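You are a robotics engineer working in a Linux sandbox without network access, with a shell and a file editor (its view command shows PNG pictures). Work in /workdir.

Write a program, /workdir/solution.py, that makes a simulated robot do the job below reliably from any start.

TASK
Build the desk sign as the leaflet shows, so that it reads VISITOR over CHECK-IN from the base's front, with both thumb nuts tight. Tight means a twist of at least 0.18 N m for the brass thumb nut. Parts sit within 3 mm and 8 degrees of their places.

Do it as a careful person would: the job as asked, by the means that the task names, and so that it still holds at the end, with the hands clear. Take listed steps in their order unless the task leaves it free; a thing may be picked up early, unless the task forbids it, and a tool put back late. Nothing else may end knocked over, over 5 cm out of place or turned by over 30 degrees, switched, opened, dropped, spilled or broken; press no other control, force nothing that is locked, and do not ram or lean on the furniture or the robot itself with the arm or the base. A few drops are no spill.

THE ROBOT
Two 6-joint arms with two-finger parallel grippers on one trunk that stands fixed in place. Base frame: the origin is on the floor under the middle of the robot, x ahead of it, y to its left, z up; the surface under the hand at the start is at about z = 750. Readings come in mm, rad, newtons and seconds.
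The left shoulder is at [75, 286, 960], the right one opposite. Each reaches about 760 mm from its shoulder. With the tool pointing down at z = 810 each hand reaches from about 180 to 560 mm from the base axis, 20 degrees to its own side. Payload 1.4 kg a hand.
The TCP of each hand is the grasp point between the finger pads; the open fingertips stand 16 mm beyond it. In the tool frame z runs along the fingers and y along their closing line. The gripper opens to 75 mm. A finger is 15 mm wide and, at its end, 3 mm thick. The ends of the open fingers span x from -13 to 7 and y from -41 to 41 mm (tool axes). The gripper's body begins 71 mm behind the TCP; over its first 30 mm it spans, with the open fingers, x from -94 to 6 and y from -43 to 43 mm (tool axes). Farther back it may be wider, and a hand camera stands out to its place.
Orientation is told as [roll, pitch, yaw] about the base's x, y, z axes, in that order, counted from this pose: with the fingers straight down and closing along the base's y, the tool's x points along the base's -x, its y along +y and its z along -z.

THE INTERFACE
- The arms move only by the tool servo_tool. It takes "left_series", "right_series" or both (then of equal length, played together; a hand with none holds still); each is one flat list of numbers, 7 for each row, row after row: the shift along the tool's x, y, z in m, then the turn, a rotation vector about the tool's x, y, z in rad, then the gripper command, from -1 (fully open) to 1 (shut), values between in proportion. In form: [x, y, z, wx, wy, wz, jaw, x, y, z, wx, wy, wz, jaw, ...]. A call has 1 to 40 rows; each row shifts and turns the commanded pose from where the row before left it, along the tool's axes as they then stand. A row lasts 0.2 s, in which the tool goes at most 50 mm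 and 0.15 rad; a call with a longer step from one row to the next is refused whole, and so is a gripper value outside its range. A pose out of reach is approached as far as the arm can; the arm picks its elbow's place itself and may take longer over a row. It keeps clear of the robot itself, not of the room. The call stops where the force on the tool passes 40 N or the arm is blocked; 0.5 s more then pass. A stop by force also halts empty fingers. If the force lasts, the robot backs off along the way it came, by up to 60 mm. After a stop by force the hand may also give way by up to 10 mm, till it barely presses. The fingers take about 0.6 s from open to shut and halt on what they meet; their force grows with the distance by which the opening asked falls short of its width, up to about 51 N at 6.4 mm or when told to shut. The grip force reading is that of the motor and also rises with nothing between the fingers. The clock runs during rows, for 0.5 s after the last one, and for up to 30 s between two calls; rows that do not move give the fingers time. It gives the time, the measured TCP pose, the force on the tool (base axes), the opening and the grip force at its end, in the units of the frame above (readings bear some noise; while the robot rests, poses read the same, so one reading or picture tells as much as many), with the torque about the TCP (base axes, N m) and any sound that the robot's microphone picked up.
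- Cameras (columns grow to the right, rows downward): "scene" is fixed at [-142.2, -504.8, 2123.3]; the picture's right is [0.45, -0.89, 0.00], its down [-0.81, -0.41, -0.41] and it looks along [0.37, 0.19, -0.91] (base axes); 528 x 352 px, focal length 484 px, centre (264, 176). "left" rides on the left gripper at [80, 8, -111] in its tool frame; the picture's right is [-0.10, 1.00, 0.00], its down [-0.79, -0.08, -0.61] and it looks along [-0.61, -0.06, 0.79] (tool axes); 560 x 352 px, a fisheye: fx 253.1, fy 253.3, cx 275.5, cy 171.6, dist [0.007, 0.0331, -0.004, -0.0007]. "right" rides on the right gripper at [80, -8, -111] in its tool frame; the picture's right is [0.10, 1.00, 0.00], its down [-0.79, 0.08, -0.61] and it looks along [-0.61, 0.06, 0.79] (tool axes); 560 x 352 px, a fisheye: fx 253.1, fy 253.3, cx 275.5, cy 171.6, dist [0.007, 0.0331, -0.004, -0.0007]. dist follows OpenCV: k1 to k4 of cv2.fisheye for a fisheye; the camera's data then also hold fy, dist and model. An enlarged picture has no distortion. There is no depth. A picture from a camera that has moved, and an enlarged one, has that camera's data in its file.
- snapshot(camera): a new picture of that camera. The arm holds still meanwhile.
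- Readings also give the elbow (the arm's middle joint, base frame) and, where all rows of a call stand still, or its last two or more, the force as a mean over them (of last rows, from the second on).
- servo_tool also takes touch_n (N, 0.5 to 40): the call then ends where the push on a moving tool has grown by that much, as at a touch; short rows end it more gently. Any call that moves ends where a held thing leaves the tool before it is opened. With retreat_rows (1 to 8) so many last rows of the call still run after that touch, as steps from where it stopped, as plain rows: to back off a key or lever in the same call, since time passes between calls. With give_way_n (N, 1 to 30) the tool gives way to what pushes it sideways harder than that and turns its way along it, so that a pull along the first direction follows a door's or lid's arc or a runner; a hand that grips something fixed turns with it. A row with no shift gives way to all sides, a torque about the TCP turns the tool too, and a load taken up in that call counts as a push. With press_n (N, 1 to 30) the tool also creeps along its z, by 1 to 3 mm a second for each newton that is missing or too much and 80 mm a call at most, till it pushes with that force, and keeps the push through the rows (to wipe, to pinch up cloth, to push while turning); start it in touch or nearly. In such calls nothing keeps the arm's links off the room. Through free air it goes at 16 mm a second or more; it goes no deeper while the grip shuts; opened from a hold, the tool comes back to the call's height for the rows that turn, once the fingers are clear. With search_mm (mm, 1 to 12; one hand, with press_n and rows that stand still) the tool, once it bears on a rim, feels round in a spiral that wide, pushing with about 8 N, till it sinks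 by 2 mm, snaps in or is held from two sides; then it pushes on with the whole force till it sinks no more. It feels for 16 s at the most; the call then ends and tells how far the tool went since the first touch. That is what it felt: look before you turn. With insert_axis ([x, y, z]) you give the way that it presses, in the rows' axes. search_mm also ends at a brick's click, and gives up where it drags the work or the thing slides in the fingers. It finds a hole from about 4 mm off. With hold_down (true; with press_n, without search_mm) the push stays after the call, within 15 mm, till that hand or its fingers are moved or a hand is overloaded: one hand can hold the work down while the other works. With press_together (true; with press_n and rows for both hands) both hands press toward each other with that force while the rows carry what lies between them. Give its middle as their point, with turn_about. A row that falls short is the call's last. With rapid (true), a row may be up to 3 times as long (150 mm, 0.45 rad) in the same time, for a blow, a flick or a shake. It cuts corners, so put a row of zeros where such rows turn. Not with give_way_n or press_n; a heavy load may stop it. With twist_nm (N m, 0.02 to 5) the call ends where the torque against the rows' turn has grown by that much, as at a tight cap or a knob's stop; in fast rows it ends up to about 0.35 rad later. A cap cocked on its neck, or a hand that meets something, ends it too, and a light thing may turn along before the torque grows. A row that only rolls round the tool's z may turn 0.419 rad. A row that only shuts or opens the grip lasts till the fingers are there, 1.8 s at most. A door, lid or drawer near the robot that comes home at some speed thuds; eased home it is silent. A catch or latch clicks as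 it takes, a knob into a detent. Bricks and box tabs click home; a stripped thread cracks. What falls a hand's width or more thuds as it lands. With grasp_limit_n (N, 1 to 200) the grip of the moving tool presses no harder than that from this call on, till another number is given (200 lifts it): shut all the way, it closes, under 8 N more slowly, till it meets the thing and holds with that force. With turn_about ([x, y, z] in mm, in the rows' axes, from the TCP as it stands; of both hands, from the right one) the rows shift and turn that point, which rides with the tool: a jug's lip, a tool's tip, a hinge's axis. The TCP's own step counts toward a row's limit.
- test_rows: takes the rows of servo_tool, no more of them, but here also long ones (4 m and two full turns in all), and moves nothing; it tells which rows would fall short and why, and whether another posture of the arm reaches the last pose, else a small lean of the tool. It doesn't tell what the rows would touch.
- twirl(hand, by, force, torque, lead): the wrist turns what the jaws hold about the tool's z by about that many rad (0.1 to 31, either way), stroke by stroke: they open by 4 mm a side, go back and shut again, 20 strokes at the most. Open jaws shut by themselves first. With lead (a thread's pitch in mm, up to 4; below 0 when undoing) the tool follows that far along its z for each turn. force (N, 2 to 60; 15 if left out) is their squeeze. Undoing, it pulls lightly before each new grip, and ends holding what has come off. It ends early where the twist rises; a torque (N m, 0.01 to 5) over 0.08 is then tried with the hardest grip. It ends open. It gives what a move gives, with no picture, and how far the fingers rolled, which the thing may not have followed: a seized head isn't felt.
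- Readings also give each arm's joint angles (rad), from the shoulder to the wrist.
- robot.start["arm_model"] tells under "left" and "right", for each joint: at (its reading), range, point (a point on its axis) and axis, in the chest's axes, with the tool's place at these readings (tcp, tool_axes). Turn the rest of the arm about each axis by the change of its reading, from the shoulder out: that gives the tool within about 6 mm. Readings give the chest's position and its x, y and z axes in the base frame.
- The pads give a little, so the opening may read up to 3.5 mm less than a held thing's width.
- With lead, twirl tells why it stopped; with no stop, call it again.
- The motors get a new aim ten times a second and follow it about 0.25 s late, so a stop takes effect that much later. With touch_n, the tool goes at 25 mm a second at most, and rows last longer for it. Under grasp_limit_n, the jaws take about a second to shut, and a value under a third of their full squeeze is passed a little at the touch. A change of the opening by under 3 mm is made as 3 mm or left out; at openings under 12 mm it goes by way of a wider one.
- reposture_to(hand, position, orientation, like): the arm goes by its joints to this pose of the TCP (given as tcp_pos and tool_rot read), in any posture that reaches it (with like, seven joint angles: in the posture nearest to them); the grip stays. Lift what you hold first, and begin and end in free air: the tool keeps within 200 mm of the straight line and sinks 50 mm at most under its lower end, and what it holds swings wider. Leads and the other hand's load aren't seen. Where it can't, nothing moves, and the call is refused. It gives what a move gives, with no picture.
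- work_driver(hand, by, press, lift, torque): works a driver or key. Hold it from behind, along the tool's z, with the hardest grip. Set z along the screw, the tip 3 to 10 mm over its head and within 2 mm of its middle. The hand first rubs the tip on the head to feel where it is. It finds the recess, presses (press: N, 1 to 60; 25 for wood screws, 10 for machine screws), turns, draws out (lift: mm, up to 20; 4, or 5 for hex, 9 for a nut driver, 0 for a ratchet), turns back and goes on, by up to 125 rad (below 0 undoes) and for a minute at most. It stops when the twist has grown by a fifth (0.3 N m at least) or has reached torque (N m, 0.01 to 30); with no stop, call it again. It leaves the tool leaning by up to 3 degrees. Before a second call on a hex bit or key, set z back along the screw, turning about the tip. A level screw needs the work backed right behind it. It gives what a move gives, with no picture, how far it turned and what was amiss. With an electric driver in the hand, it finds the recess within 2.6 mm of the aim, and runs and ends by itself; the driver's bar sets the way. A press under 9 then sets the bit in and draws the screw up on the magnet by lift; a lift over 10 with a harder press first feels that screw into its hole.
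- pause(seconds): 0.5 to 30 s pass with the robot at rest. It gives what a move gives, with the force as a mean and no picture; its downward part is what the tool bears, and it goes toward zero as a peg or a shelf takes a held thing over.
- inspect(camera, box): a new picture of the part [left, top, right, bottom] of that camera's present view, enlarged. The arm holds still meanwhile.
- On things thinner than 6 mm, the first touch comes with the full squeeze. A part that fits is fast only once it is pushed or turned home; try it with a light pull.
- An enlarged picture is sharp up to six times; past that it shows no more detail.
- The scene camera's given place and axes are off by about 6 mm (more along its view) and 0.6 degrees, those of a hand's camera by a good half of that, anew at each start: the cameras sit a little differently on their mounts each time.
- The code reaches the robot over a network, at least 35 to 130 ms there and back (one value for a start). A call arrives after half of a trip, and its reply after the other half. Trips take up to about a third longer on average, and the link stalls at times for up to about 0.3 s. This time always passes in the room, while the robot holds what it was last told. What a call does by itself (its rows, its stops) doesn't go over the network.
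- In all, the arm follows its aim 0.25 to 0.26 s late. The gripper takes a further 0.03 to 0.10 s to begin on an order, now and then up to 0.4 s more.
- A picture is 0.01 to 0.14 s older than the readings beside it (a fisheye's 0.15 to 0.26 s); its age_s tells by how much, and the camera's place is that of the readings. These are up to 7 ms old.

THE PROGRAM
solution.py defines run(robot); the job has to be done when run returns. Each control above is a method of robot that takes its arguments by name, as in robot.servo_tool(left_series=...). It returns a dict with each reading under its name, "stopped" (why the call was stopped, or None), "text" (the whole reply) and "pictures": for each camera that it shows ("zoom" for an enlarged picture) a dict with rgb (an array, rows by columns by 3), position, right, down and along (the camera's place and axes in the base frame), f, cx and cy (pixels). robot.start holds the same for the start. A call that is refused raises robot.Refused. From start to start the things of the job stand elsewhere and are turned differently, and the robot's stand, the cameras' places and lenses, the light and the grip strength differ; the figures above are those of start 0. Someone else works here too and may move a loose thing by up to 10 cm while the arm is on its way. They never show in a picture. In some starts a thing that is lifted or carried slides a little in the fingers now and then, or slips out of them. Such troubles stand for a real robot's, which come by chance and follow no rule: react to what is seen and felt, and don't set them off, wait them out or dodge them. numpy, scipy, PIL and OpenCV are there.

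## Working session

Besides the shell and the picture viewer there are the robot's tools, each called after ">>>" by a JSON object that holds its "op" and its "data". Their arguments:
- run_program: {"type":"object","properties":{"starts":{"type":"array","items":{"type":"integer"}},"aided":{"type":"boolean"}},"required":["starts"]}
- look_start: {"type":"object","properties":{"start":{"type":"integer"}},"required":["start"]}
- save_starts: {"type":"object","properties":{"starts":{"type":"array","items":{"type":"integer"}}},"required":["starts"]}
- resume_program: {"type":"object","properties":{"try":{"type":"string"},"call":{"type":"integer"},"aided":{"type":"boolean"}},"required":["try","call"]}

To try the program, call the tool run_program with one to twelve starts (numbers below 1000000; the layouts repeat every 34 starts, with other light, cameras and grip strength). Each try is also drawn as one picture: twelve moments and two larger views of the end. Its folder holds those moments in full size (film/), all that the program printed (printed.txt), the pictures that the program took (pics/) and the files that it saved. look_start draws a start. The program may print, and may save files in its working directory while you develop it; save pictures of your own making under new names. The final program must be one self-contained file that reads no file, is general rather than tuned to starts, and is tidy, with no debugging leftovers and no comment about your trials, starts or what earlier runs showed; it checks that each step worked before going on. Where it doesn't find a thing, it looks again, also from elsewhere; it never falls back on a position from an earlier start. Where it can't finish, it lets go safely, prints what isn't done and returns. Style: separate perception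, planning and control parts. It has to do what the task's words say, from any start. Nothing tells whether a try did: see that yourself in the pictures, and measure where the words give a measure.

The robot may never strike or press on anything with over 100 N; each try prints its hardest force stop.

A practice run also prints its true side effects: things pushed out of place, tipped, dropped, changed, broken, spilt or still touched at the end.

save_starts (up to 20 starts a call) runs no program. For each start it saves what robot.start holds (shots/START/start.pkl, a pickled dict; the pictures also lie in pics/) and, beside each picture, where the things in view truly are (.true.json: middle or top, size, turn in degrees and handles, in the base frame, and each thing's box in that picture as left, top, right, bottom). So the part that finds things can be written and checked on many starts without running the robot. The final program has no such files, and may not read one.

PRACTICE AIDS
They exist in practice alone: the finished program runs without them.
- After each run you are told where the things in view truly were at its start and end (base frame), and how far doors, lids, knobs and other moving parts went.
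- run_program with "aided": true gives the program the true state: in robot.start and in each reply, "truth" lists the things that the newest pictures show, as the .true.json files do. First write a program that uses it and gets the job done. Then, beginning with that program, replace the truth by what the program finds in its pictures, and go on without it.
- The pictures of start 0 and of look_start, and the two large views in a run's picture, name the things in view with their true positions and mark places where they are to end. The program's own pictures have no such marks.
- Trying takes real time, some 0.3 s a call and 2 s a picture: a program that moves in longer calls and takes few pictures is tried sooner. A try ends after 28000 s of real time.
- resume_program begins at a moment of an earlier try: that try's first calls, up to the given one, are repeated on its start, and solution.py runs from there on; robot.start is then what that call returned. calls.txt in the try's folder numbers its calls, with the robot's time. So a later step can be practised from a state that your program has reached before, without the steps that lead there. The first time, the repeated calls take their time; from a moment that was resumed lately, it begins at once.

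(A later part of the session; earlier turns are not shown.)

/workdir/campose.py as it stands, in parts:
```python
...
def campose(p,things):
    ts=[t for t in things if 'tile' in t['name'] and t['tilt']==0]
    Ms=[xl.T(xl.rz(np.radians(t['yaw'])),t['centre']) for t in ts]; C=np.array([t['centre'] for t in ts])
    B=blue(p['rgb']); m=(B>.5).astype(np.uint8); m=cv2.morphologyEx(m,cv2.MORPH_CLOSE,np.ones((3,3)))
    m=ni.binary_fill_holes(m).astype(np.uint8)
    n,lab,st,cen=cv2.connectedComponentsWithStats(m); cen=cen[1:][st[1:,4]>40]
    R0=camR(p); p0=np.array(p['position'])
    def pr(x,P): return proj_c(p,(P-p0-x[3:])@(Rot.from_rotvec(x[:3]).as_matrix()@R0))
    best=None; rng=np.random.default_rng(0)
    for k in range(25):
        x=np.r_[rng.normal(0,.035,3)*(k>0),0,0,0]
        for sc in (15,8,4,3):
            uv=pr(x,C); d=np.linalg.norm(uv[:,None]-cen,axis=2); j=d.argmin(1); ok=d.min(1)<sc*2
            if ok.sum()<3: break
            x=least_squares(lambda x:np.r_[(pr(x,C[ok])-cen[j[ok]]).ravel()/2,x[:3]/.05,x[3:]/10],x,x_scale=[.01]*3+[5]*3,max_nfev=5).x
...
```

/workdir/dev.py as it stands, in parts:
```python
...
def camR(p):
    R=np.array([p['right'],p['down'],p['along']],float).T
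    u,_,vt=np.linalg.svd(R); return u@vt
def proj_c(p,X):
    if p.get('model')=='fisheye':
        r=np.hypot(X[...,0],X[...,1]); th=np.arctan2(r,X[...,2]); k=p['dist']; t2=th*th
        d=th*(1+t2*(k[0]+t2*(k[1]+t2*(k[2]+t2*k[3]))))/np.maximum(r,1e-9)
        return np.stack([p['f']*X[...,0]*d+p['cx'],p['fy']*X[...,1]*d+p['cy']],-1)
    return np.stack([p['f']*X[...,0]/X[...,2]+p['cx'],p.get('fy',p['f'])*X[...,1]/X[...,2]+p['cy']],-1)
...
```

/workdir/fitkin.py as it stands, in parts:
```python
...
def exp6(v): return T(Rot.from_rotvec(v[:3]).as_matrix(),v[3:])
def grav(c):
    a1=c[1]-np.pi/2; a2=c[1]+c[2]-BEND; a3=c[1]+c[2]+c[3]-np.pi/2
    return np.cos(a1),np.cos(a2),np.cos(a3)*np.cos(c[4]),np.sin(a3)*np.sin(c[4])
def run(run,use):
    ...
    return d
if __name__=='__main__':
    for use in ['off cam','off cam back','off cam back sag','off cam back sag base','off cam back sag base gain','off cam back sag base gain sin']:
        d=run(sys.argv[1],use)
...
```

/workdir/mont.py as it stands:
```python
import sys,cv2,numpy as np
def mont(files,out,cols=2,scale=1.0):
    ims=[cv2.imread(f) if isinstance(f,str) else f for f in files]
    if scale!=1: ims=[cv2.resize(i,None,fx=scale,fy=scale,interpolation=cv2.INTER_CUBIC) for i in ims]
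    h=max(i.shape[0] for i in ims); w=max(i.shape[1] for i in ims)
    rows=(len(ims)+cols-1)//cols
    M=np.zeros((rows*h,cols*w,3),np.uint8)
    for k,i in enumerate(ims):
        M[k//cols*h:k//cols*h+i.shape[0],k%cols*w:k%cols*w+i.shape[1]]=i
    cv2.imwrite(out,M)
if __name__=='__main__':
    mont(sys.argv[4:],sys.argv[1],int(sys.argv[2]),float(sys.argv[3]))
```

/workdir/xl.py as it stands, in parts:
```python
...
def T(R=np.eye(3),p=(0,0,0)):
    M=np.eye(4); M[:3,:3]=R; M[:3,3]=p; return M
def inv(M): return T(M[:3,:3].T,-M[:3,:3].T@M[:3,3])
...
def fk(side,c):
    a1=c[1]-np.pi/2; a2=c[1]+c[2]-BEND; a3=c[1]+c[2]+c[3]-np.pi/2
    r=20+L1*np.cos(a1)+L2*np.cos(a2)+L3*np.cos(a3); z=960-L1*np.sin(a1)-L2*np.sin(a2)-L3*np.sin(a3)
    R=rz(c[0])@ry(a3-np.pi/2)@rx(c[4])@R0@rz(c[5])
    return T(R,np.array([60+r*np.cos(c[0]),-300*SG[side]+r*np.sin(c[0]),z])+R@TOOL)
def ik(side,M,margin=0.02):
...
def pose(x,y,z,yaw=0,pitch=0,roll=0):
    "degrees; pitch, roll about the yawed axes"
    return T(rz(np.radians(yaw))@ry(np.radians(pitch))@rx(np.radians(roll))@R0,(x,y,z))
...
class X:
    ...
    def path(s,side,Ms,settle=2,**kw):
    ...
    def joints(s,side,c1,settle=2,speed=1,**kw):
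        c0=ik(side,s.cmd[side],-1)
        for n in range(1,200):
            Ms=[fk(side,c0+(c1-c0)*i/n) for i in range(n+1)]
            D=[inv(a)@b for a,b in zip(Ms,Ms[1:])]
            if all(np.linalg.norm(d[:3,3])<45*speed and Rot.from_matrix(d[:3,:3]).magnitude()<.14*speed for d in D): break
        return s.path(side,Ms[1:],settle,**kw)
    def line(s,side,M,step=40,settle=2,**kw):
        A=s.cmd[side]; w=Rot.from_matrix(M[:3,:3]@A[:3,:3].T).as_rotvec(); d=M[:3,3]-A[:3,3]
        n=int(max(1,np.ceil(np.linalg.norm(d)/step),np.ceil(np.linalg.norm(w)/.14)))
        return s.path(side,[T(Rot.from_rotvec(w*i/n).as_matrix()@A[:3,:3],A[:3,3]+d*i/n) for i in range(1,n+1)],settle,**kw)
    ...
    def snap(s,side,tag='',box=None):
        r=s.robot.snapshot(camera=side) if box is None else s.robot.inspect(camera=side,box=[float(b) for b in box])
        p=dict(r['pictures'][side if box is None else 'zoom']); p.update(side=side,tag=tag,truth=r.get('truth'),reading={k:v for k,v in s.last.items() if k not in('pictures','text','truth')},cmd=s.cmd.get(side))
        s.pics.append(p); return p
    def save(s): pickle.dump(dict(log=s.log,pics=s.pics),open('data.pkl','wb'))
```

View /workdir/v/a.png

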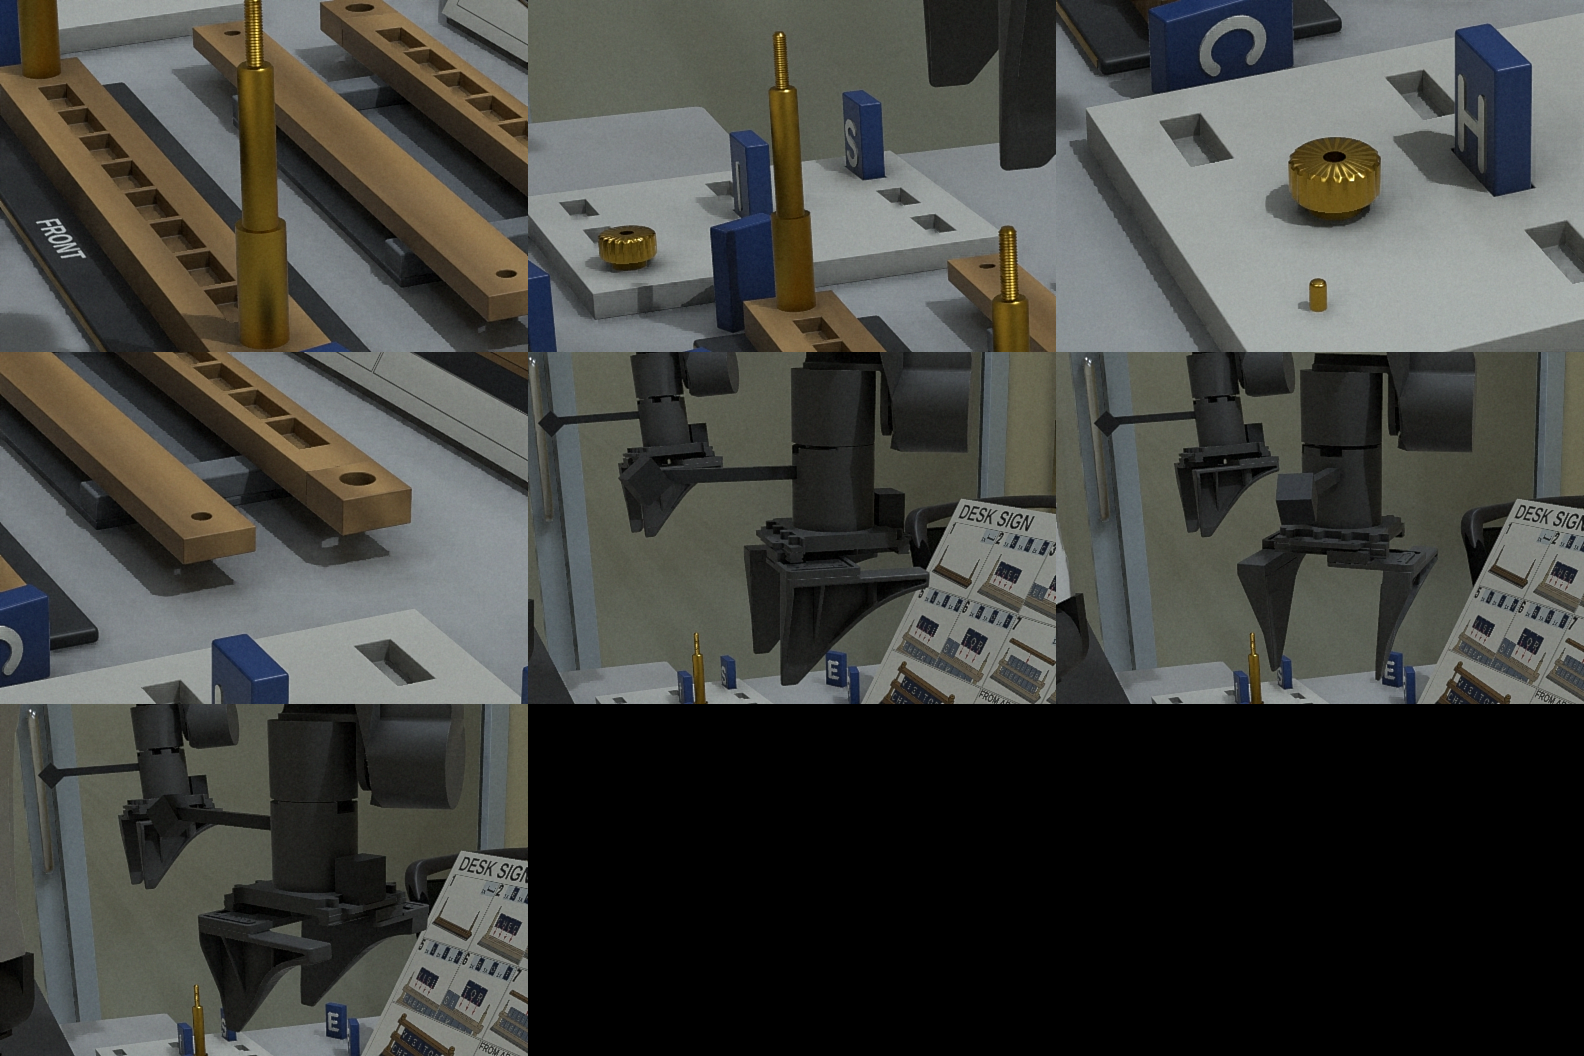

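View /workdir/v/b.png

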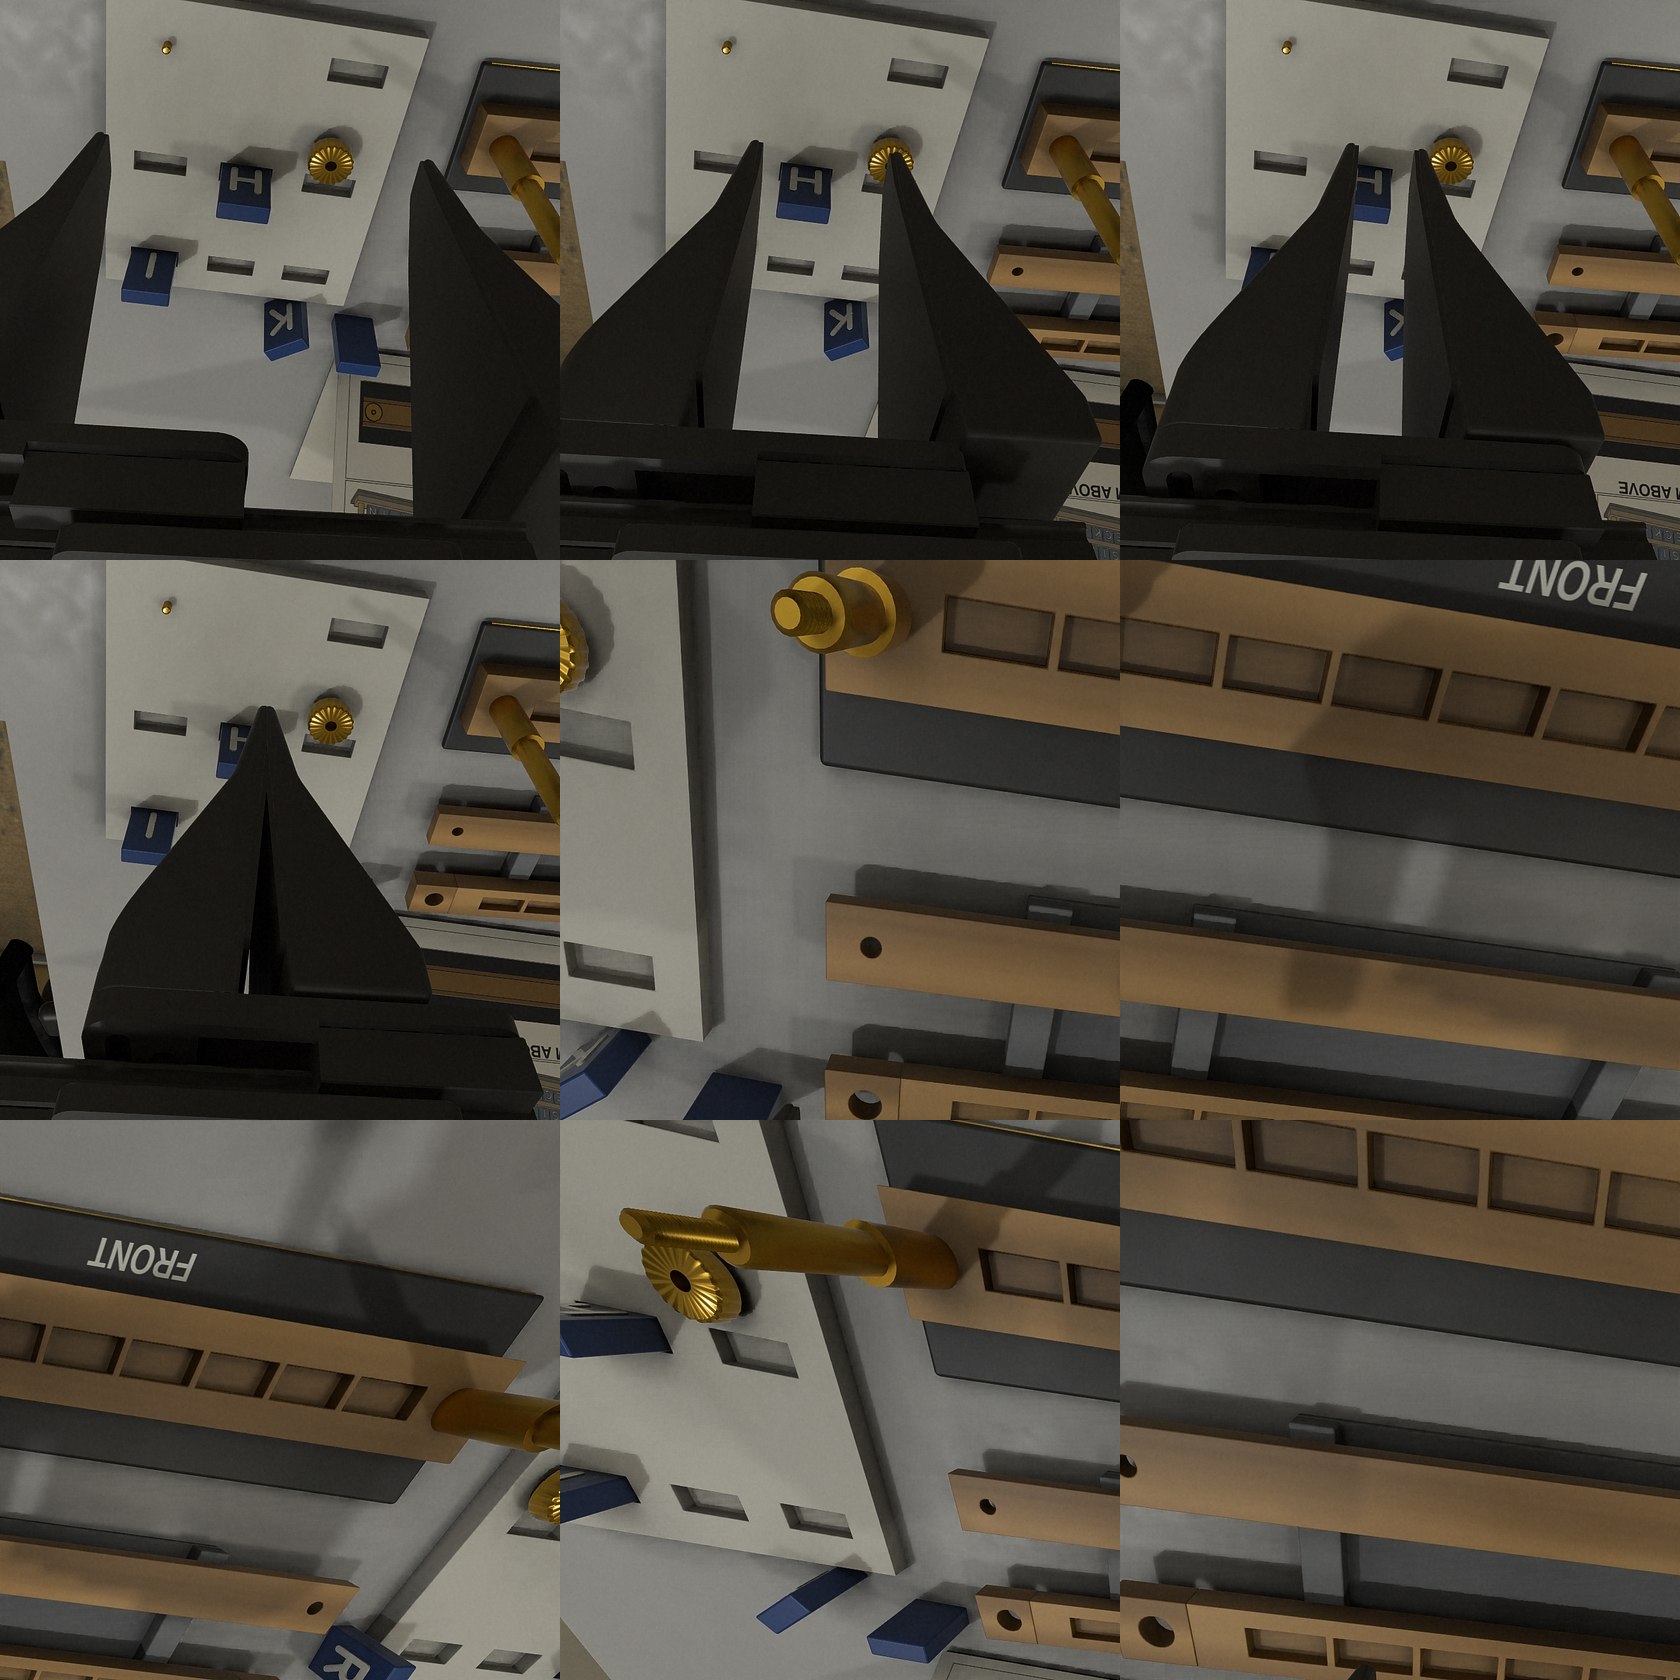

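```bash
cd /workdir; cat > meas.py <<'EOF'
from fitkin import *
import os
if not os.path.exists('k5.pkl'): pickle.dump(run('runs/005_start5','off cam back sag base gain'),open('k5.pkl','wb'))
d=pickle.load(open('k5.pkl','rb'))
O=pickle.load(open('runs/005_start5/poses.pkl','rb'))
Xc=[inv(o['tcp'])@o['Mr'] for o in O]; X0=T(Rot.from_matrix([x[:3,:3] for x in Xc]).mean().as_matrix(),np.mean([x[:3,3] for x in Xc],0))
def truecam(p):
    c=ik('right',T(camR(p),p['position'])@inv(X0),-1); pre=np.clip((ik('right',p['cmd'],-1)-c)/.005,-1,1); g=grav(c); s=d['sag']
    c=c+d['off']+d['back']*pre+d['gain']*(c-[0,.4,1.4,1.2,0,0])+np.array([0,s[0]*g[0]+s[1]*g[1]+s[2]*g[2],s[3]*g[1]+s[4]*g[2],s[5]*g[2],s[6]*g[3],0])
    B=T(np.eye(3),(60,-300,960))
    return B@exp6(d['base'])@inv(B)@fk('right',c)@X0@exp6(d['cam'])
pics=pickle.load(open('runs/006_start5/data.pkl','rb'))['pics']
def ortho(p,M,o,a,b,ra,rb,s=4,grid=10):
    u,v=np.meshgrid(np.arange(ra[0],ra[1],1/s),np.arange(rb[0],rb[1],1/s)); P=np.array(o)+u[...,None]*np.array(a)+v[...,None]*np.array(b)
    G=proj_c(p,(P-M[:3,3])@M[:3,:3]).astype(np.float32)-.5
    im=cv2.remap(cv2.cvtColor(p['rgb'],cv2.COLOR_RGB2BGR),G[...,0],G[...,1],cv2.INTER_CUBIC); im=(255*(im/255.)**.7).astype(np.uint8)
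    for t in range(int(np.ceil(ra[0]/grid))*grid,ra[1],grid):
        x=int((t-ra[0])*s); cv2.line(im,(x,0),(x,6),(0,255,255)); cv2.putText(im,str(t),(x-10,18),0,.35,(0,255,255))
    for t in range(int(np.ceil(rb[0]/grid))*grid,rb[1],grid):
        y=int((t-rb[0])*s); cv2.line(im,(0,y),(6,y),(0,255,255)); cv2.putText(im,str(t),(8,y+4),0,.35,(0,255,255))
    return im
if __name__=='__main__':
    for i,p in enumerate(pics): print(i,p['tag'],truecam(p)[:3,3].round(0),round(p['f']))
    from mont import mont
    print(X0)
    mont([ortho(pics[i],truecam(pics[i]),(370,-150,z),(0,-1,0),(-1,0,0),(-190,190),(-45,45)) for i,z in [(4,770),(7,770),(9,770),(11,770)]],'v/a.png',1)
EOF
python3 meas.py
```

```text
off cam back sag base gain med 0.309 cost 1471 rms [0.08 0.13 0.1  0.53 0.58 0.49]
0 grip75 [ 192. -455. 1086.] 623
1 grip30 [ 192. -455. 1086.] 623
2 grip13 [ 192. -455. 1086.] 623
3 grip0 [ 192. -455. 1086.] 623
4 full [ 355. -268. 1047.] 253
5 z [ 355. -268. 1047.] 771
6 z [ 355. -268. 1047.] 740
7 z [ 355. -268. 1047.] 547
8 full [ 355. -158. 1046.] 253
9 z [ 355. -158. 1046.] 525
10 z [ 355. -158. 1046.] 767
11 z [ 355. -158. 1046.] 754
12 z [ 355. -158. 1046.] 517
13 full [ 378. -326. 1044.] 253
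14 z [ 378. -326. 1044.] 807
15 z [ 378. -326. 1044.] 906
16 z [ 378. -326. 1044.] 952
17 full [ 390. -189. 1046.] 253
18 z [ 390. -189. 1046.] 790
19 z [ 390. -189. 1046.] 844
20 z [ 390. -189. 1046.] 939
21 full [ 345. -168. 1041.] 253
22 z [ 345. -168. 1041.] 926
23 z [ 345. -168. 1041.] 796
24 z [ 345. -168. 1041.] 761
[[   0.098   -0.787   -0.609   80.647]
 [   0.995    0.077    0.06    -7.807]
 [  -0.001   -0.612    0.791 -110.697]
 [   0.       0.       0.       1.   ]]
```

View /workdir/v/a.png

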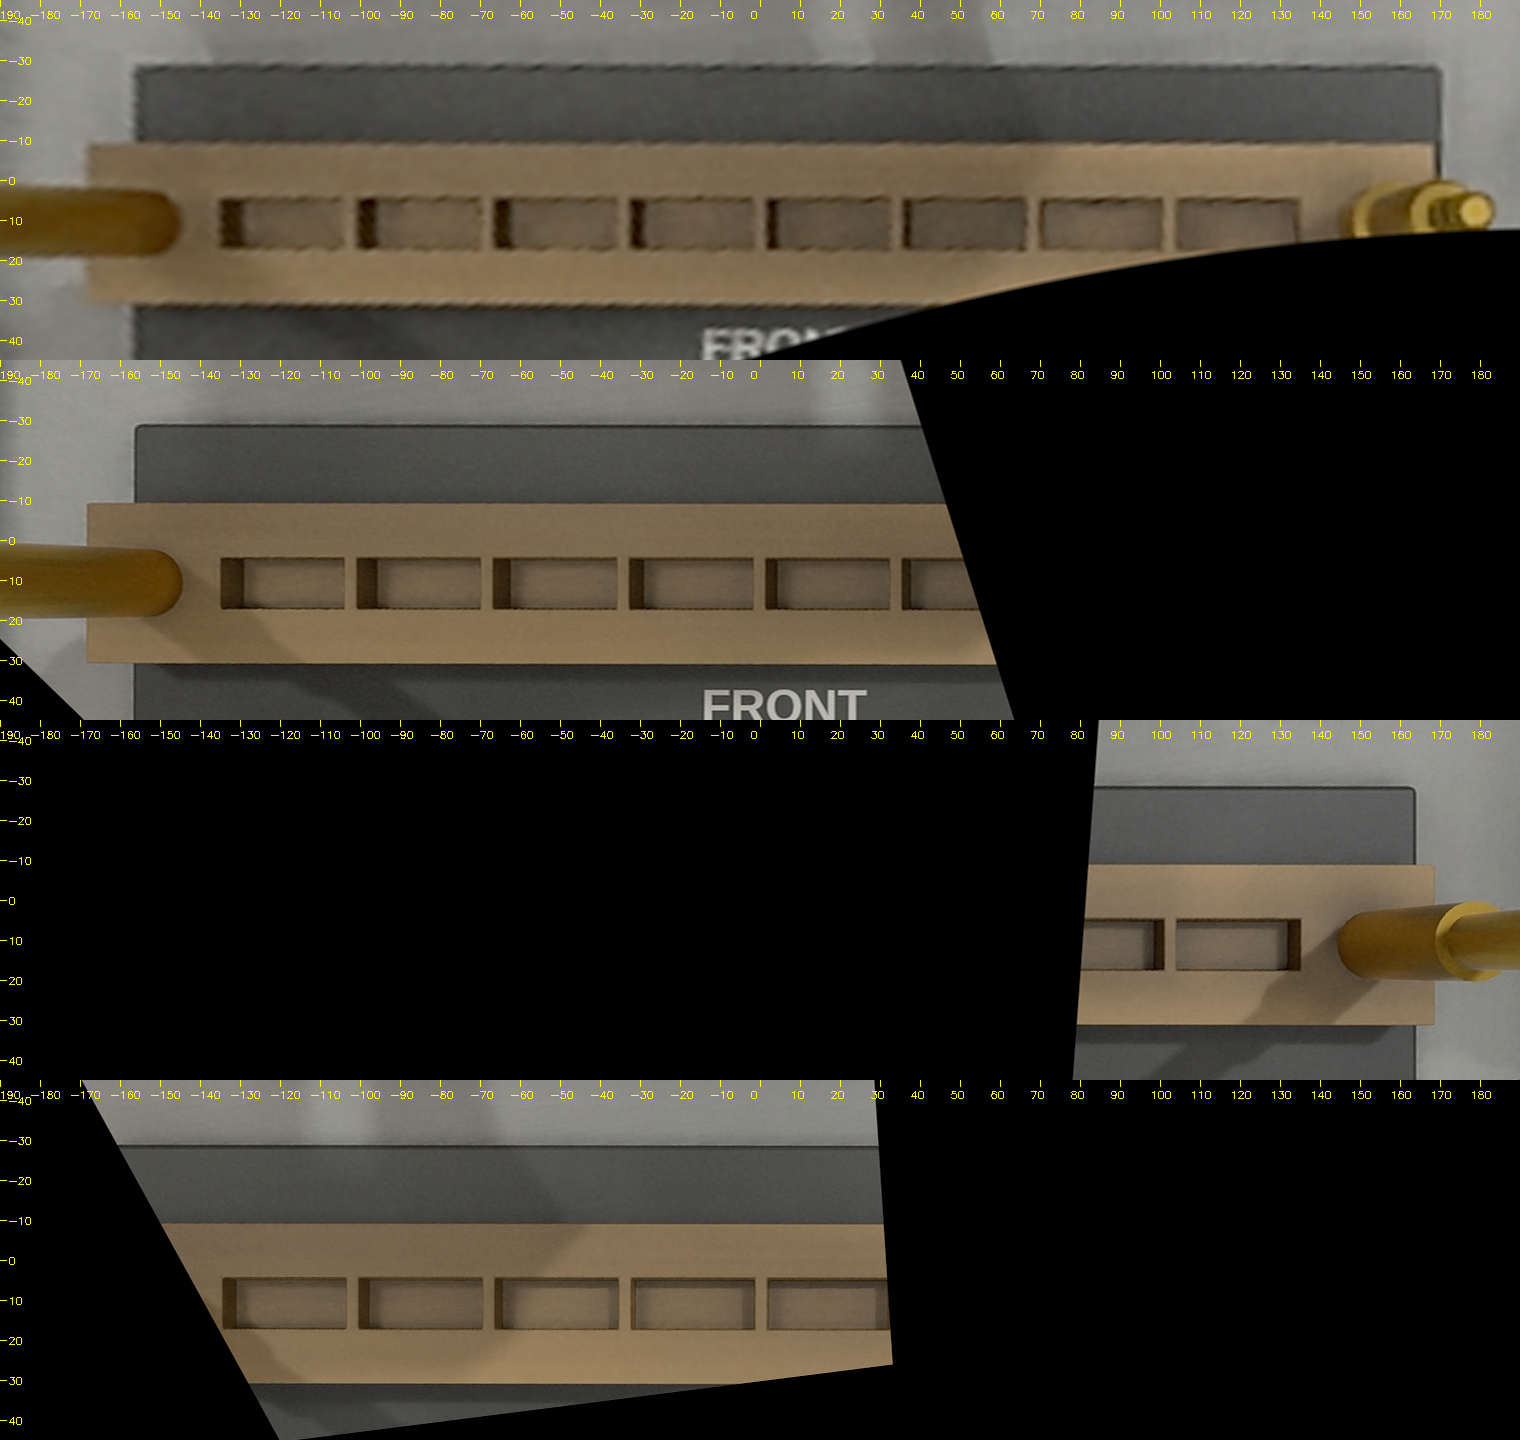

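```bash
cd /workdir; python3 - <<'EOF'
from meas import *
from mont import mont
def side(i,c,rz_,s=6,w=22):
    M=truecam(pics[i]); d=np.array([c[0],c[1],0])-M[:3,3]; d[2]=0; d/=np.linalg.norm(d)
    return ortho(pics[i],M,(c[0],c[1],0),(d[1],-d[0],0),(0,0,-1),(-w,w),(-rz_[1],-rz_[0]),s)
A=[side(i,(359,3),(755,915)) for i in (7,12,16,20)]+[side(i,(359,-303),(755,915)) for i in (9,22)]
mont(A,'v/a.png',6)
B=[ortho(pics[i],truecam(pics[i]),(cx,-150,z),(0,-1,0),(-1,0,0),r,(-20,20),8) for i,cx,z,r in [(5,454,774,(90,180)),(9,454,774,(90,180)),(5,516,778,(90,180)),(10,516,778,(90,180)),(6,516,778,(10,100)),(7,454,774,(-180,-90))]]
mont(B,'v/b.png',2)
EOF
```

```text
(no output)
```

View /workdir/v/a.png

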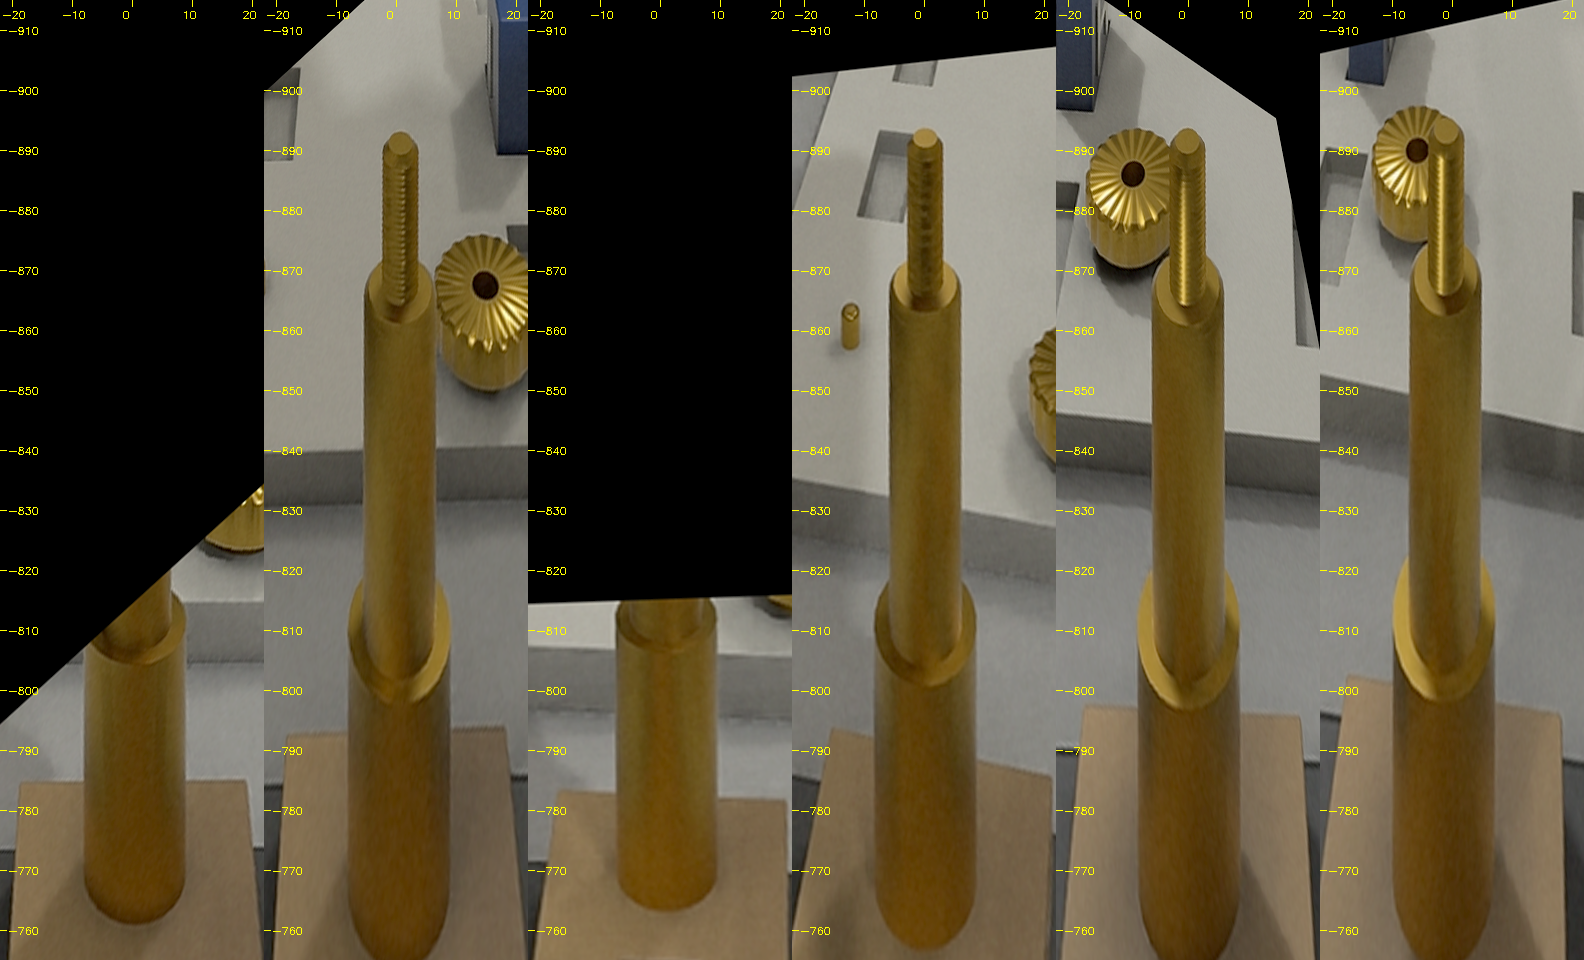

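View /workdir/v/b.png

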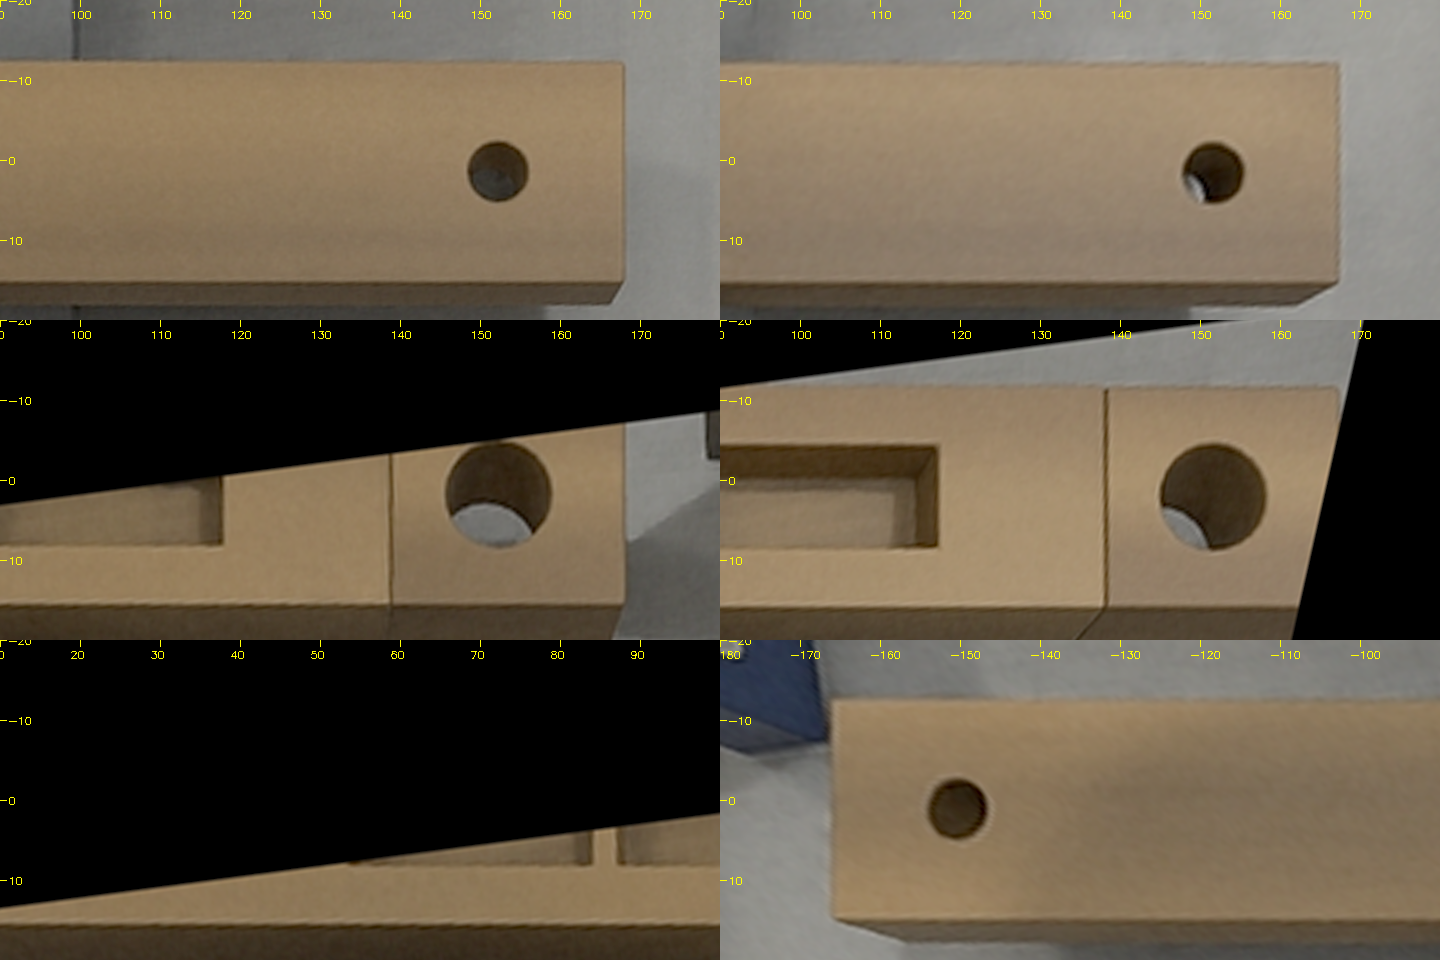

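```bash
cd /workdir; cat > views.py <<'EOF'
RIGHT=[(290,-230,985,0,0,0),(250,-60,975,30,-8,0),(400,-120,975,-60,0,15),(430,-330,965,-105,0,0),(260,-380,985,-100,10,0),(400,-520,975,-115,0,-15),(220,-560,975,-50,-5,0),(260,-660,975,35,0,0),(470,-540,990,70,15,10),(250,-440,960,75,-10,0),(430,-300,950,95,0,0),(330,-140,945,100,-20,0),(250,-230,985,115,10,-15)]
LEFT=[(280,380,985,0,0,0),(260,400,975,-85,0,0),(460,330,975,-95,10,0),(450,130,960,-90,-15,10),(260,130,960,-80,0,0),(290,30,985,-15,0,-10),(380,30,975,55,0,15),(270,160,985,75,0,0),(440,220,975,95,0,-10)]
EOF
python3 - <<'EOF'
from xl import *
from views import *
for s,V in (('right',RIGHT),('left',LEFT)):
    for v in V: print(s,v,ik(s,pose(*v)) if ik(s,pose(*v)) is not None else ('BAD',ik(s,pose(*v),-1)))
print(ik('left',pose(200,520,985,55)))
EOF
```

```text
right (290, -230, 985, 0, 0, 0) [0.25  0.04  1.765 1.337 0.    0.25 ]
right (250, -60, 975, 30, -8, 0) [ 0.878  0.165  1.651  1.195 -0.048  0.351]
right (400, -120, 975, -60, 0, 15) [0.355 0.211 1.643 1.029 0.043 1.408]
right (430, -330, 965, -105, 0, 0) [-0.199  0.363  1.455  1.324  0.     1.633]
right (260, -380, 985, -100, 10, 0) [-0.678 -0.095  1.938  1.384  0.153  1.06 ]
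right (400, -520, 975, -115, 0, -15) ('BAD', None)
right (220, -560, 975, -50, -5, 0) [-1.006  0.213  1.598  1.245  0.012 -0.133]
right (260, -660, 975, 35, 0, 0) [-0.957  0.556  1.132  1.454  0.    -1.568]
right (470, -540, 990, 70, 15, 10) ('BAD', None)
right (250, -440, 960, 75, -10, 0) [-0.577 -0.139  2.014  1.321  0.166 -1.89 ]
right (430, -300, 950, 95, 0, 0) [ 0.119  0.376  1.495  1.27   0.    -1.539]
right (330, -140, 945, 100, -20, 0) [ 0.488  0.115  1.825  1.09   0.331 -1.239]
right (250, -230, 985, 115, 10, -15) [ 0.766 -0.466  2.229  1.182 -0.245 -1.288]
left (280, 380, 985, 0, 0, 0) [0.294 0.014 1.792 1.336 0.    0.294]
left (260, 400, 975, -85, 0, 0) [ 0.269 -0.232  2.05   1.324  0.     1.752]
left (460, 330, 975, -95, 10, 0) [-0.106  0.49   1.273  1.382  0.175  1.552]
left (450, 130, 960, -90, -15, 10) [-0.44   0.417  1.395  1.056 -0.157  1.086]
left (260, 130, 960, -80, 0, 0) [-0.799  0.1    1.799  1.242  0.     0.597]
left (290, 30, 985, -15, 0, -10) [-0.736  0.389  1.349  1.323 -0.155 -0.48 ]
left (380, 30, 975, 55, 0, 15) ('BAD', None)
left (270, 160, 985, 75, 0, 0) [-0.415 -0.115  1.914  1.343  0.    -1.724]
left (440, 220, 975, 95, 0, -10) [-0.111  0.248  1.58   1.143  0.034 -1.766]
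[0.998 0.123 1.674 1.344 0.    0.038]
```

```bash
cd /workdir; cat > views.py <<'EOF'
RIGHT=[(290,-230,985,0,0,0),(250,-60,975,30,-8,0),(400,-120,975,-60,0,15),(430,-330,965,-105,0,0),(260,-380,985,-100,10,0),(400,-500,965,-115,0,10),(220,-560,975,-50,-5,0),(260,-660,975,35,0,0),(470,-540,975,65,5,-12),(250,-440,960,75,-10,0),(430,-300,950,95,0,0),(330,-140,945,100,-20,0),(250,-230,985,115,10,-15)]
LEFT=[(440,220,975,95,0,-10),(270,160,985,75,0,0),(380,40,975,40,0,-12),(290,30,985,-15,0,-10),(260,130,960,-80,0,0),(450,130,960,-90,-15,10),(460,330,975,-95,10,0),(260,400,975,-85,0,0),(240,330,985,-20,0,0)]
EOF
python3 - <<'EOF'
from xl import *
from views import *
for s,V in (('right',RIGHT),('left',LEFT)):
    print([v for v in V if ik(s,pose(*v)) is None])
    for a,b in zip(V,V[1:]):
        a,b=ik(s,pose(*a)),ik(s,pose(*b)); print(round(min(fk(s,a+(b-a)*t)[2,3] for t in np.linspace(0,1,20))),end=' ')
EOF
cat > solution.py <<'EOF'
import sys; sys.path.insert(0,'/workdir')
from xl import *
from views import *
def run(robot):
    x=X(robot)
    try:
        x.joints('left',ik('left',pose(200,520,985,55)),0)
        for i,v in enumerate(RIGHT):
            x.joints('right',ik('right',pose(*v)),3); x.snap('right',f'R{i}')
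            if i==0: x.snap('right','fingers',[185,90,375,230])
        x.joints('right',ik('right',pose(200,-520,985,-55)),0)
        for i,v in enumerate(LEFT[::-1]):
            x.joints('left',ik('left',pose(*v)),3); x.snap('left',f'L{i}')
            if i==0: x.snap('left','fingers',[185,90,375,230])
    finally: x.save()
EOF
```

```text
[]
975 972 965 965 965 965 975 974 960 950 945 945 []
975 975 975 960 960 960 975 975 
```

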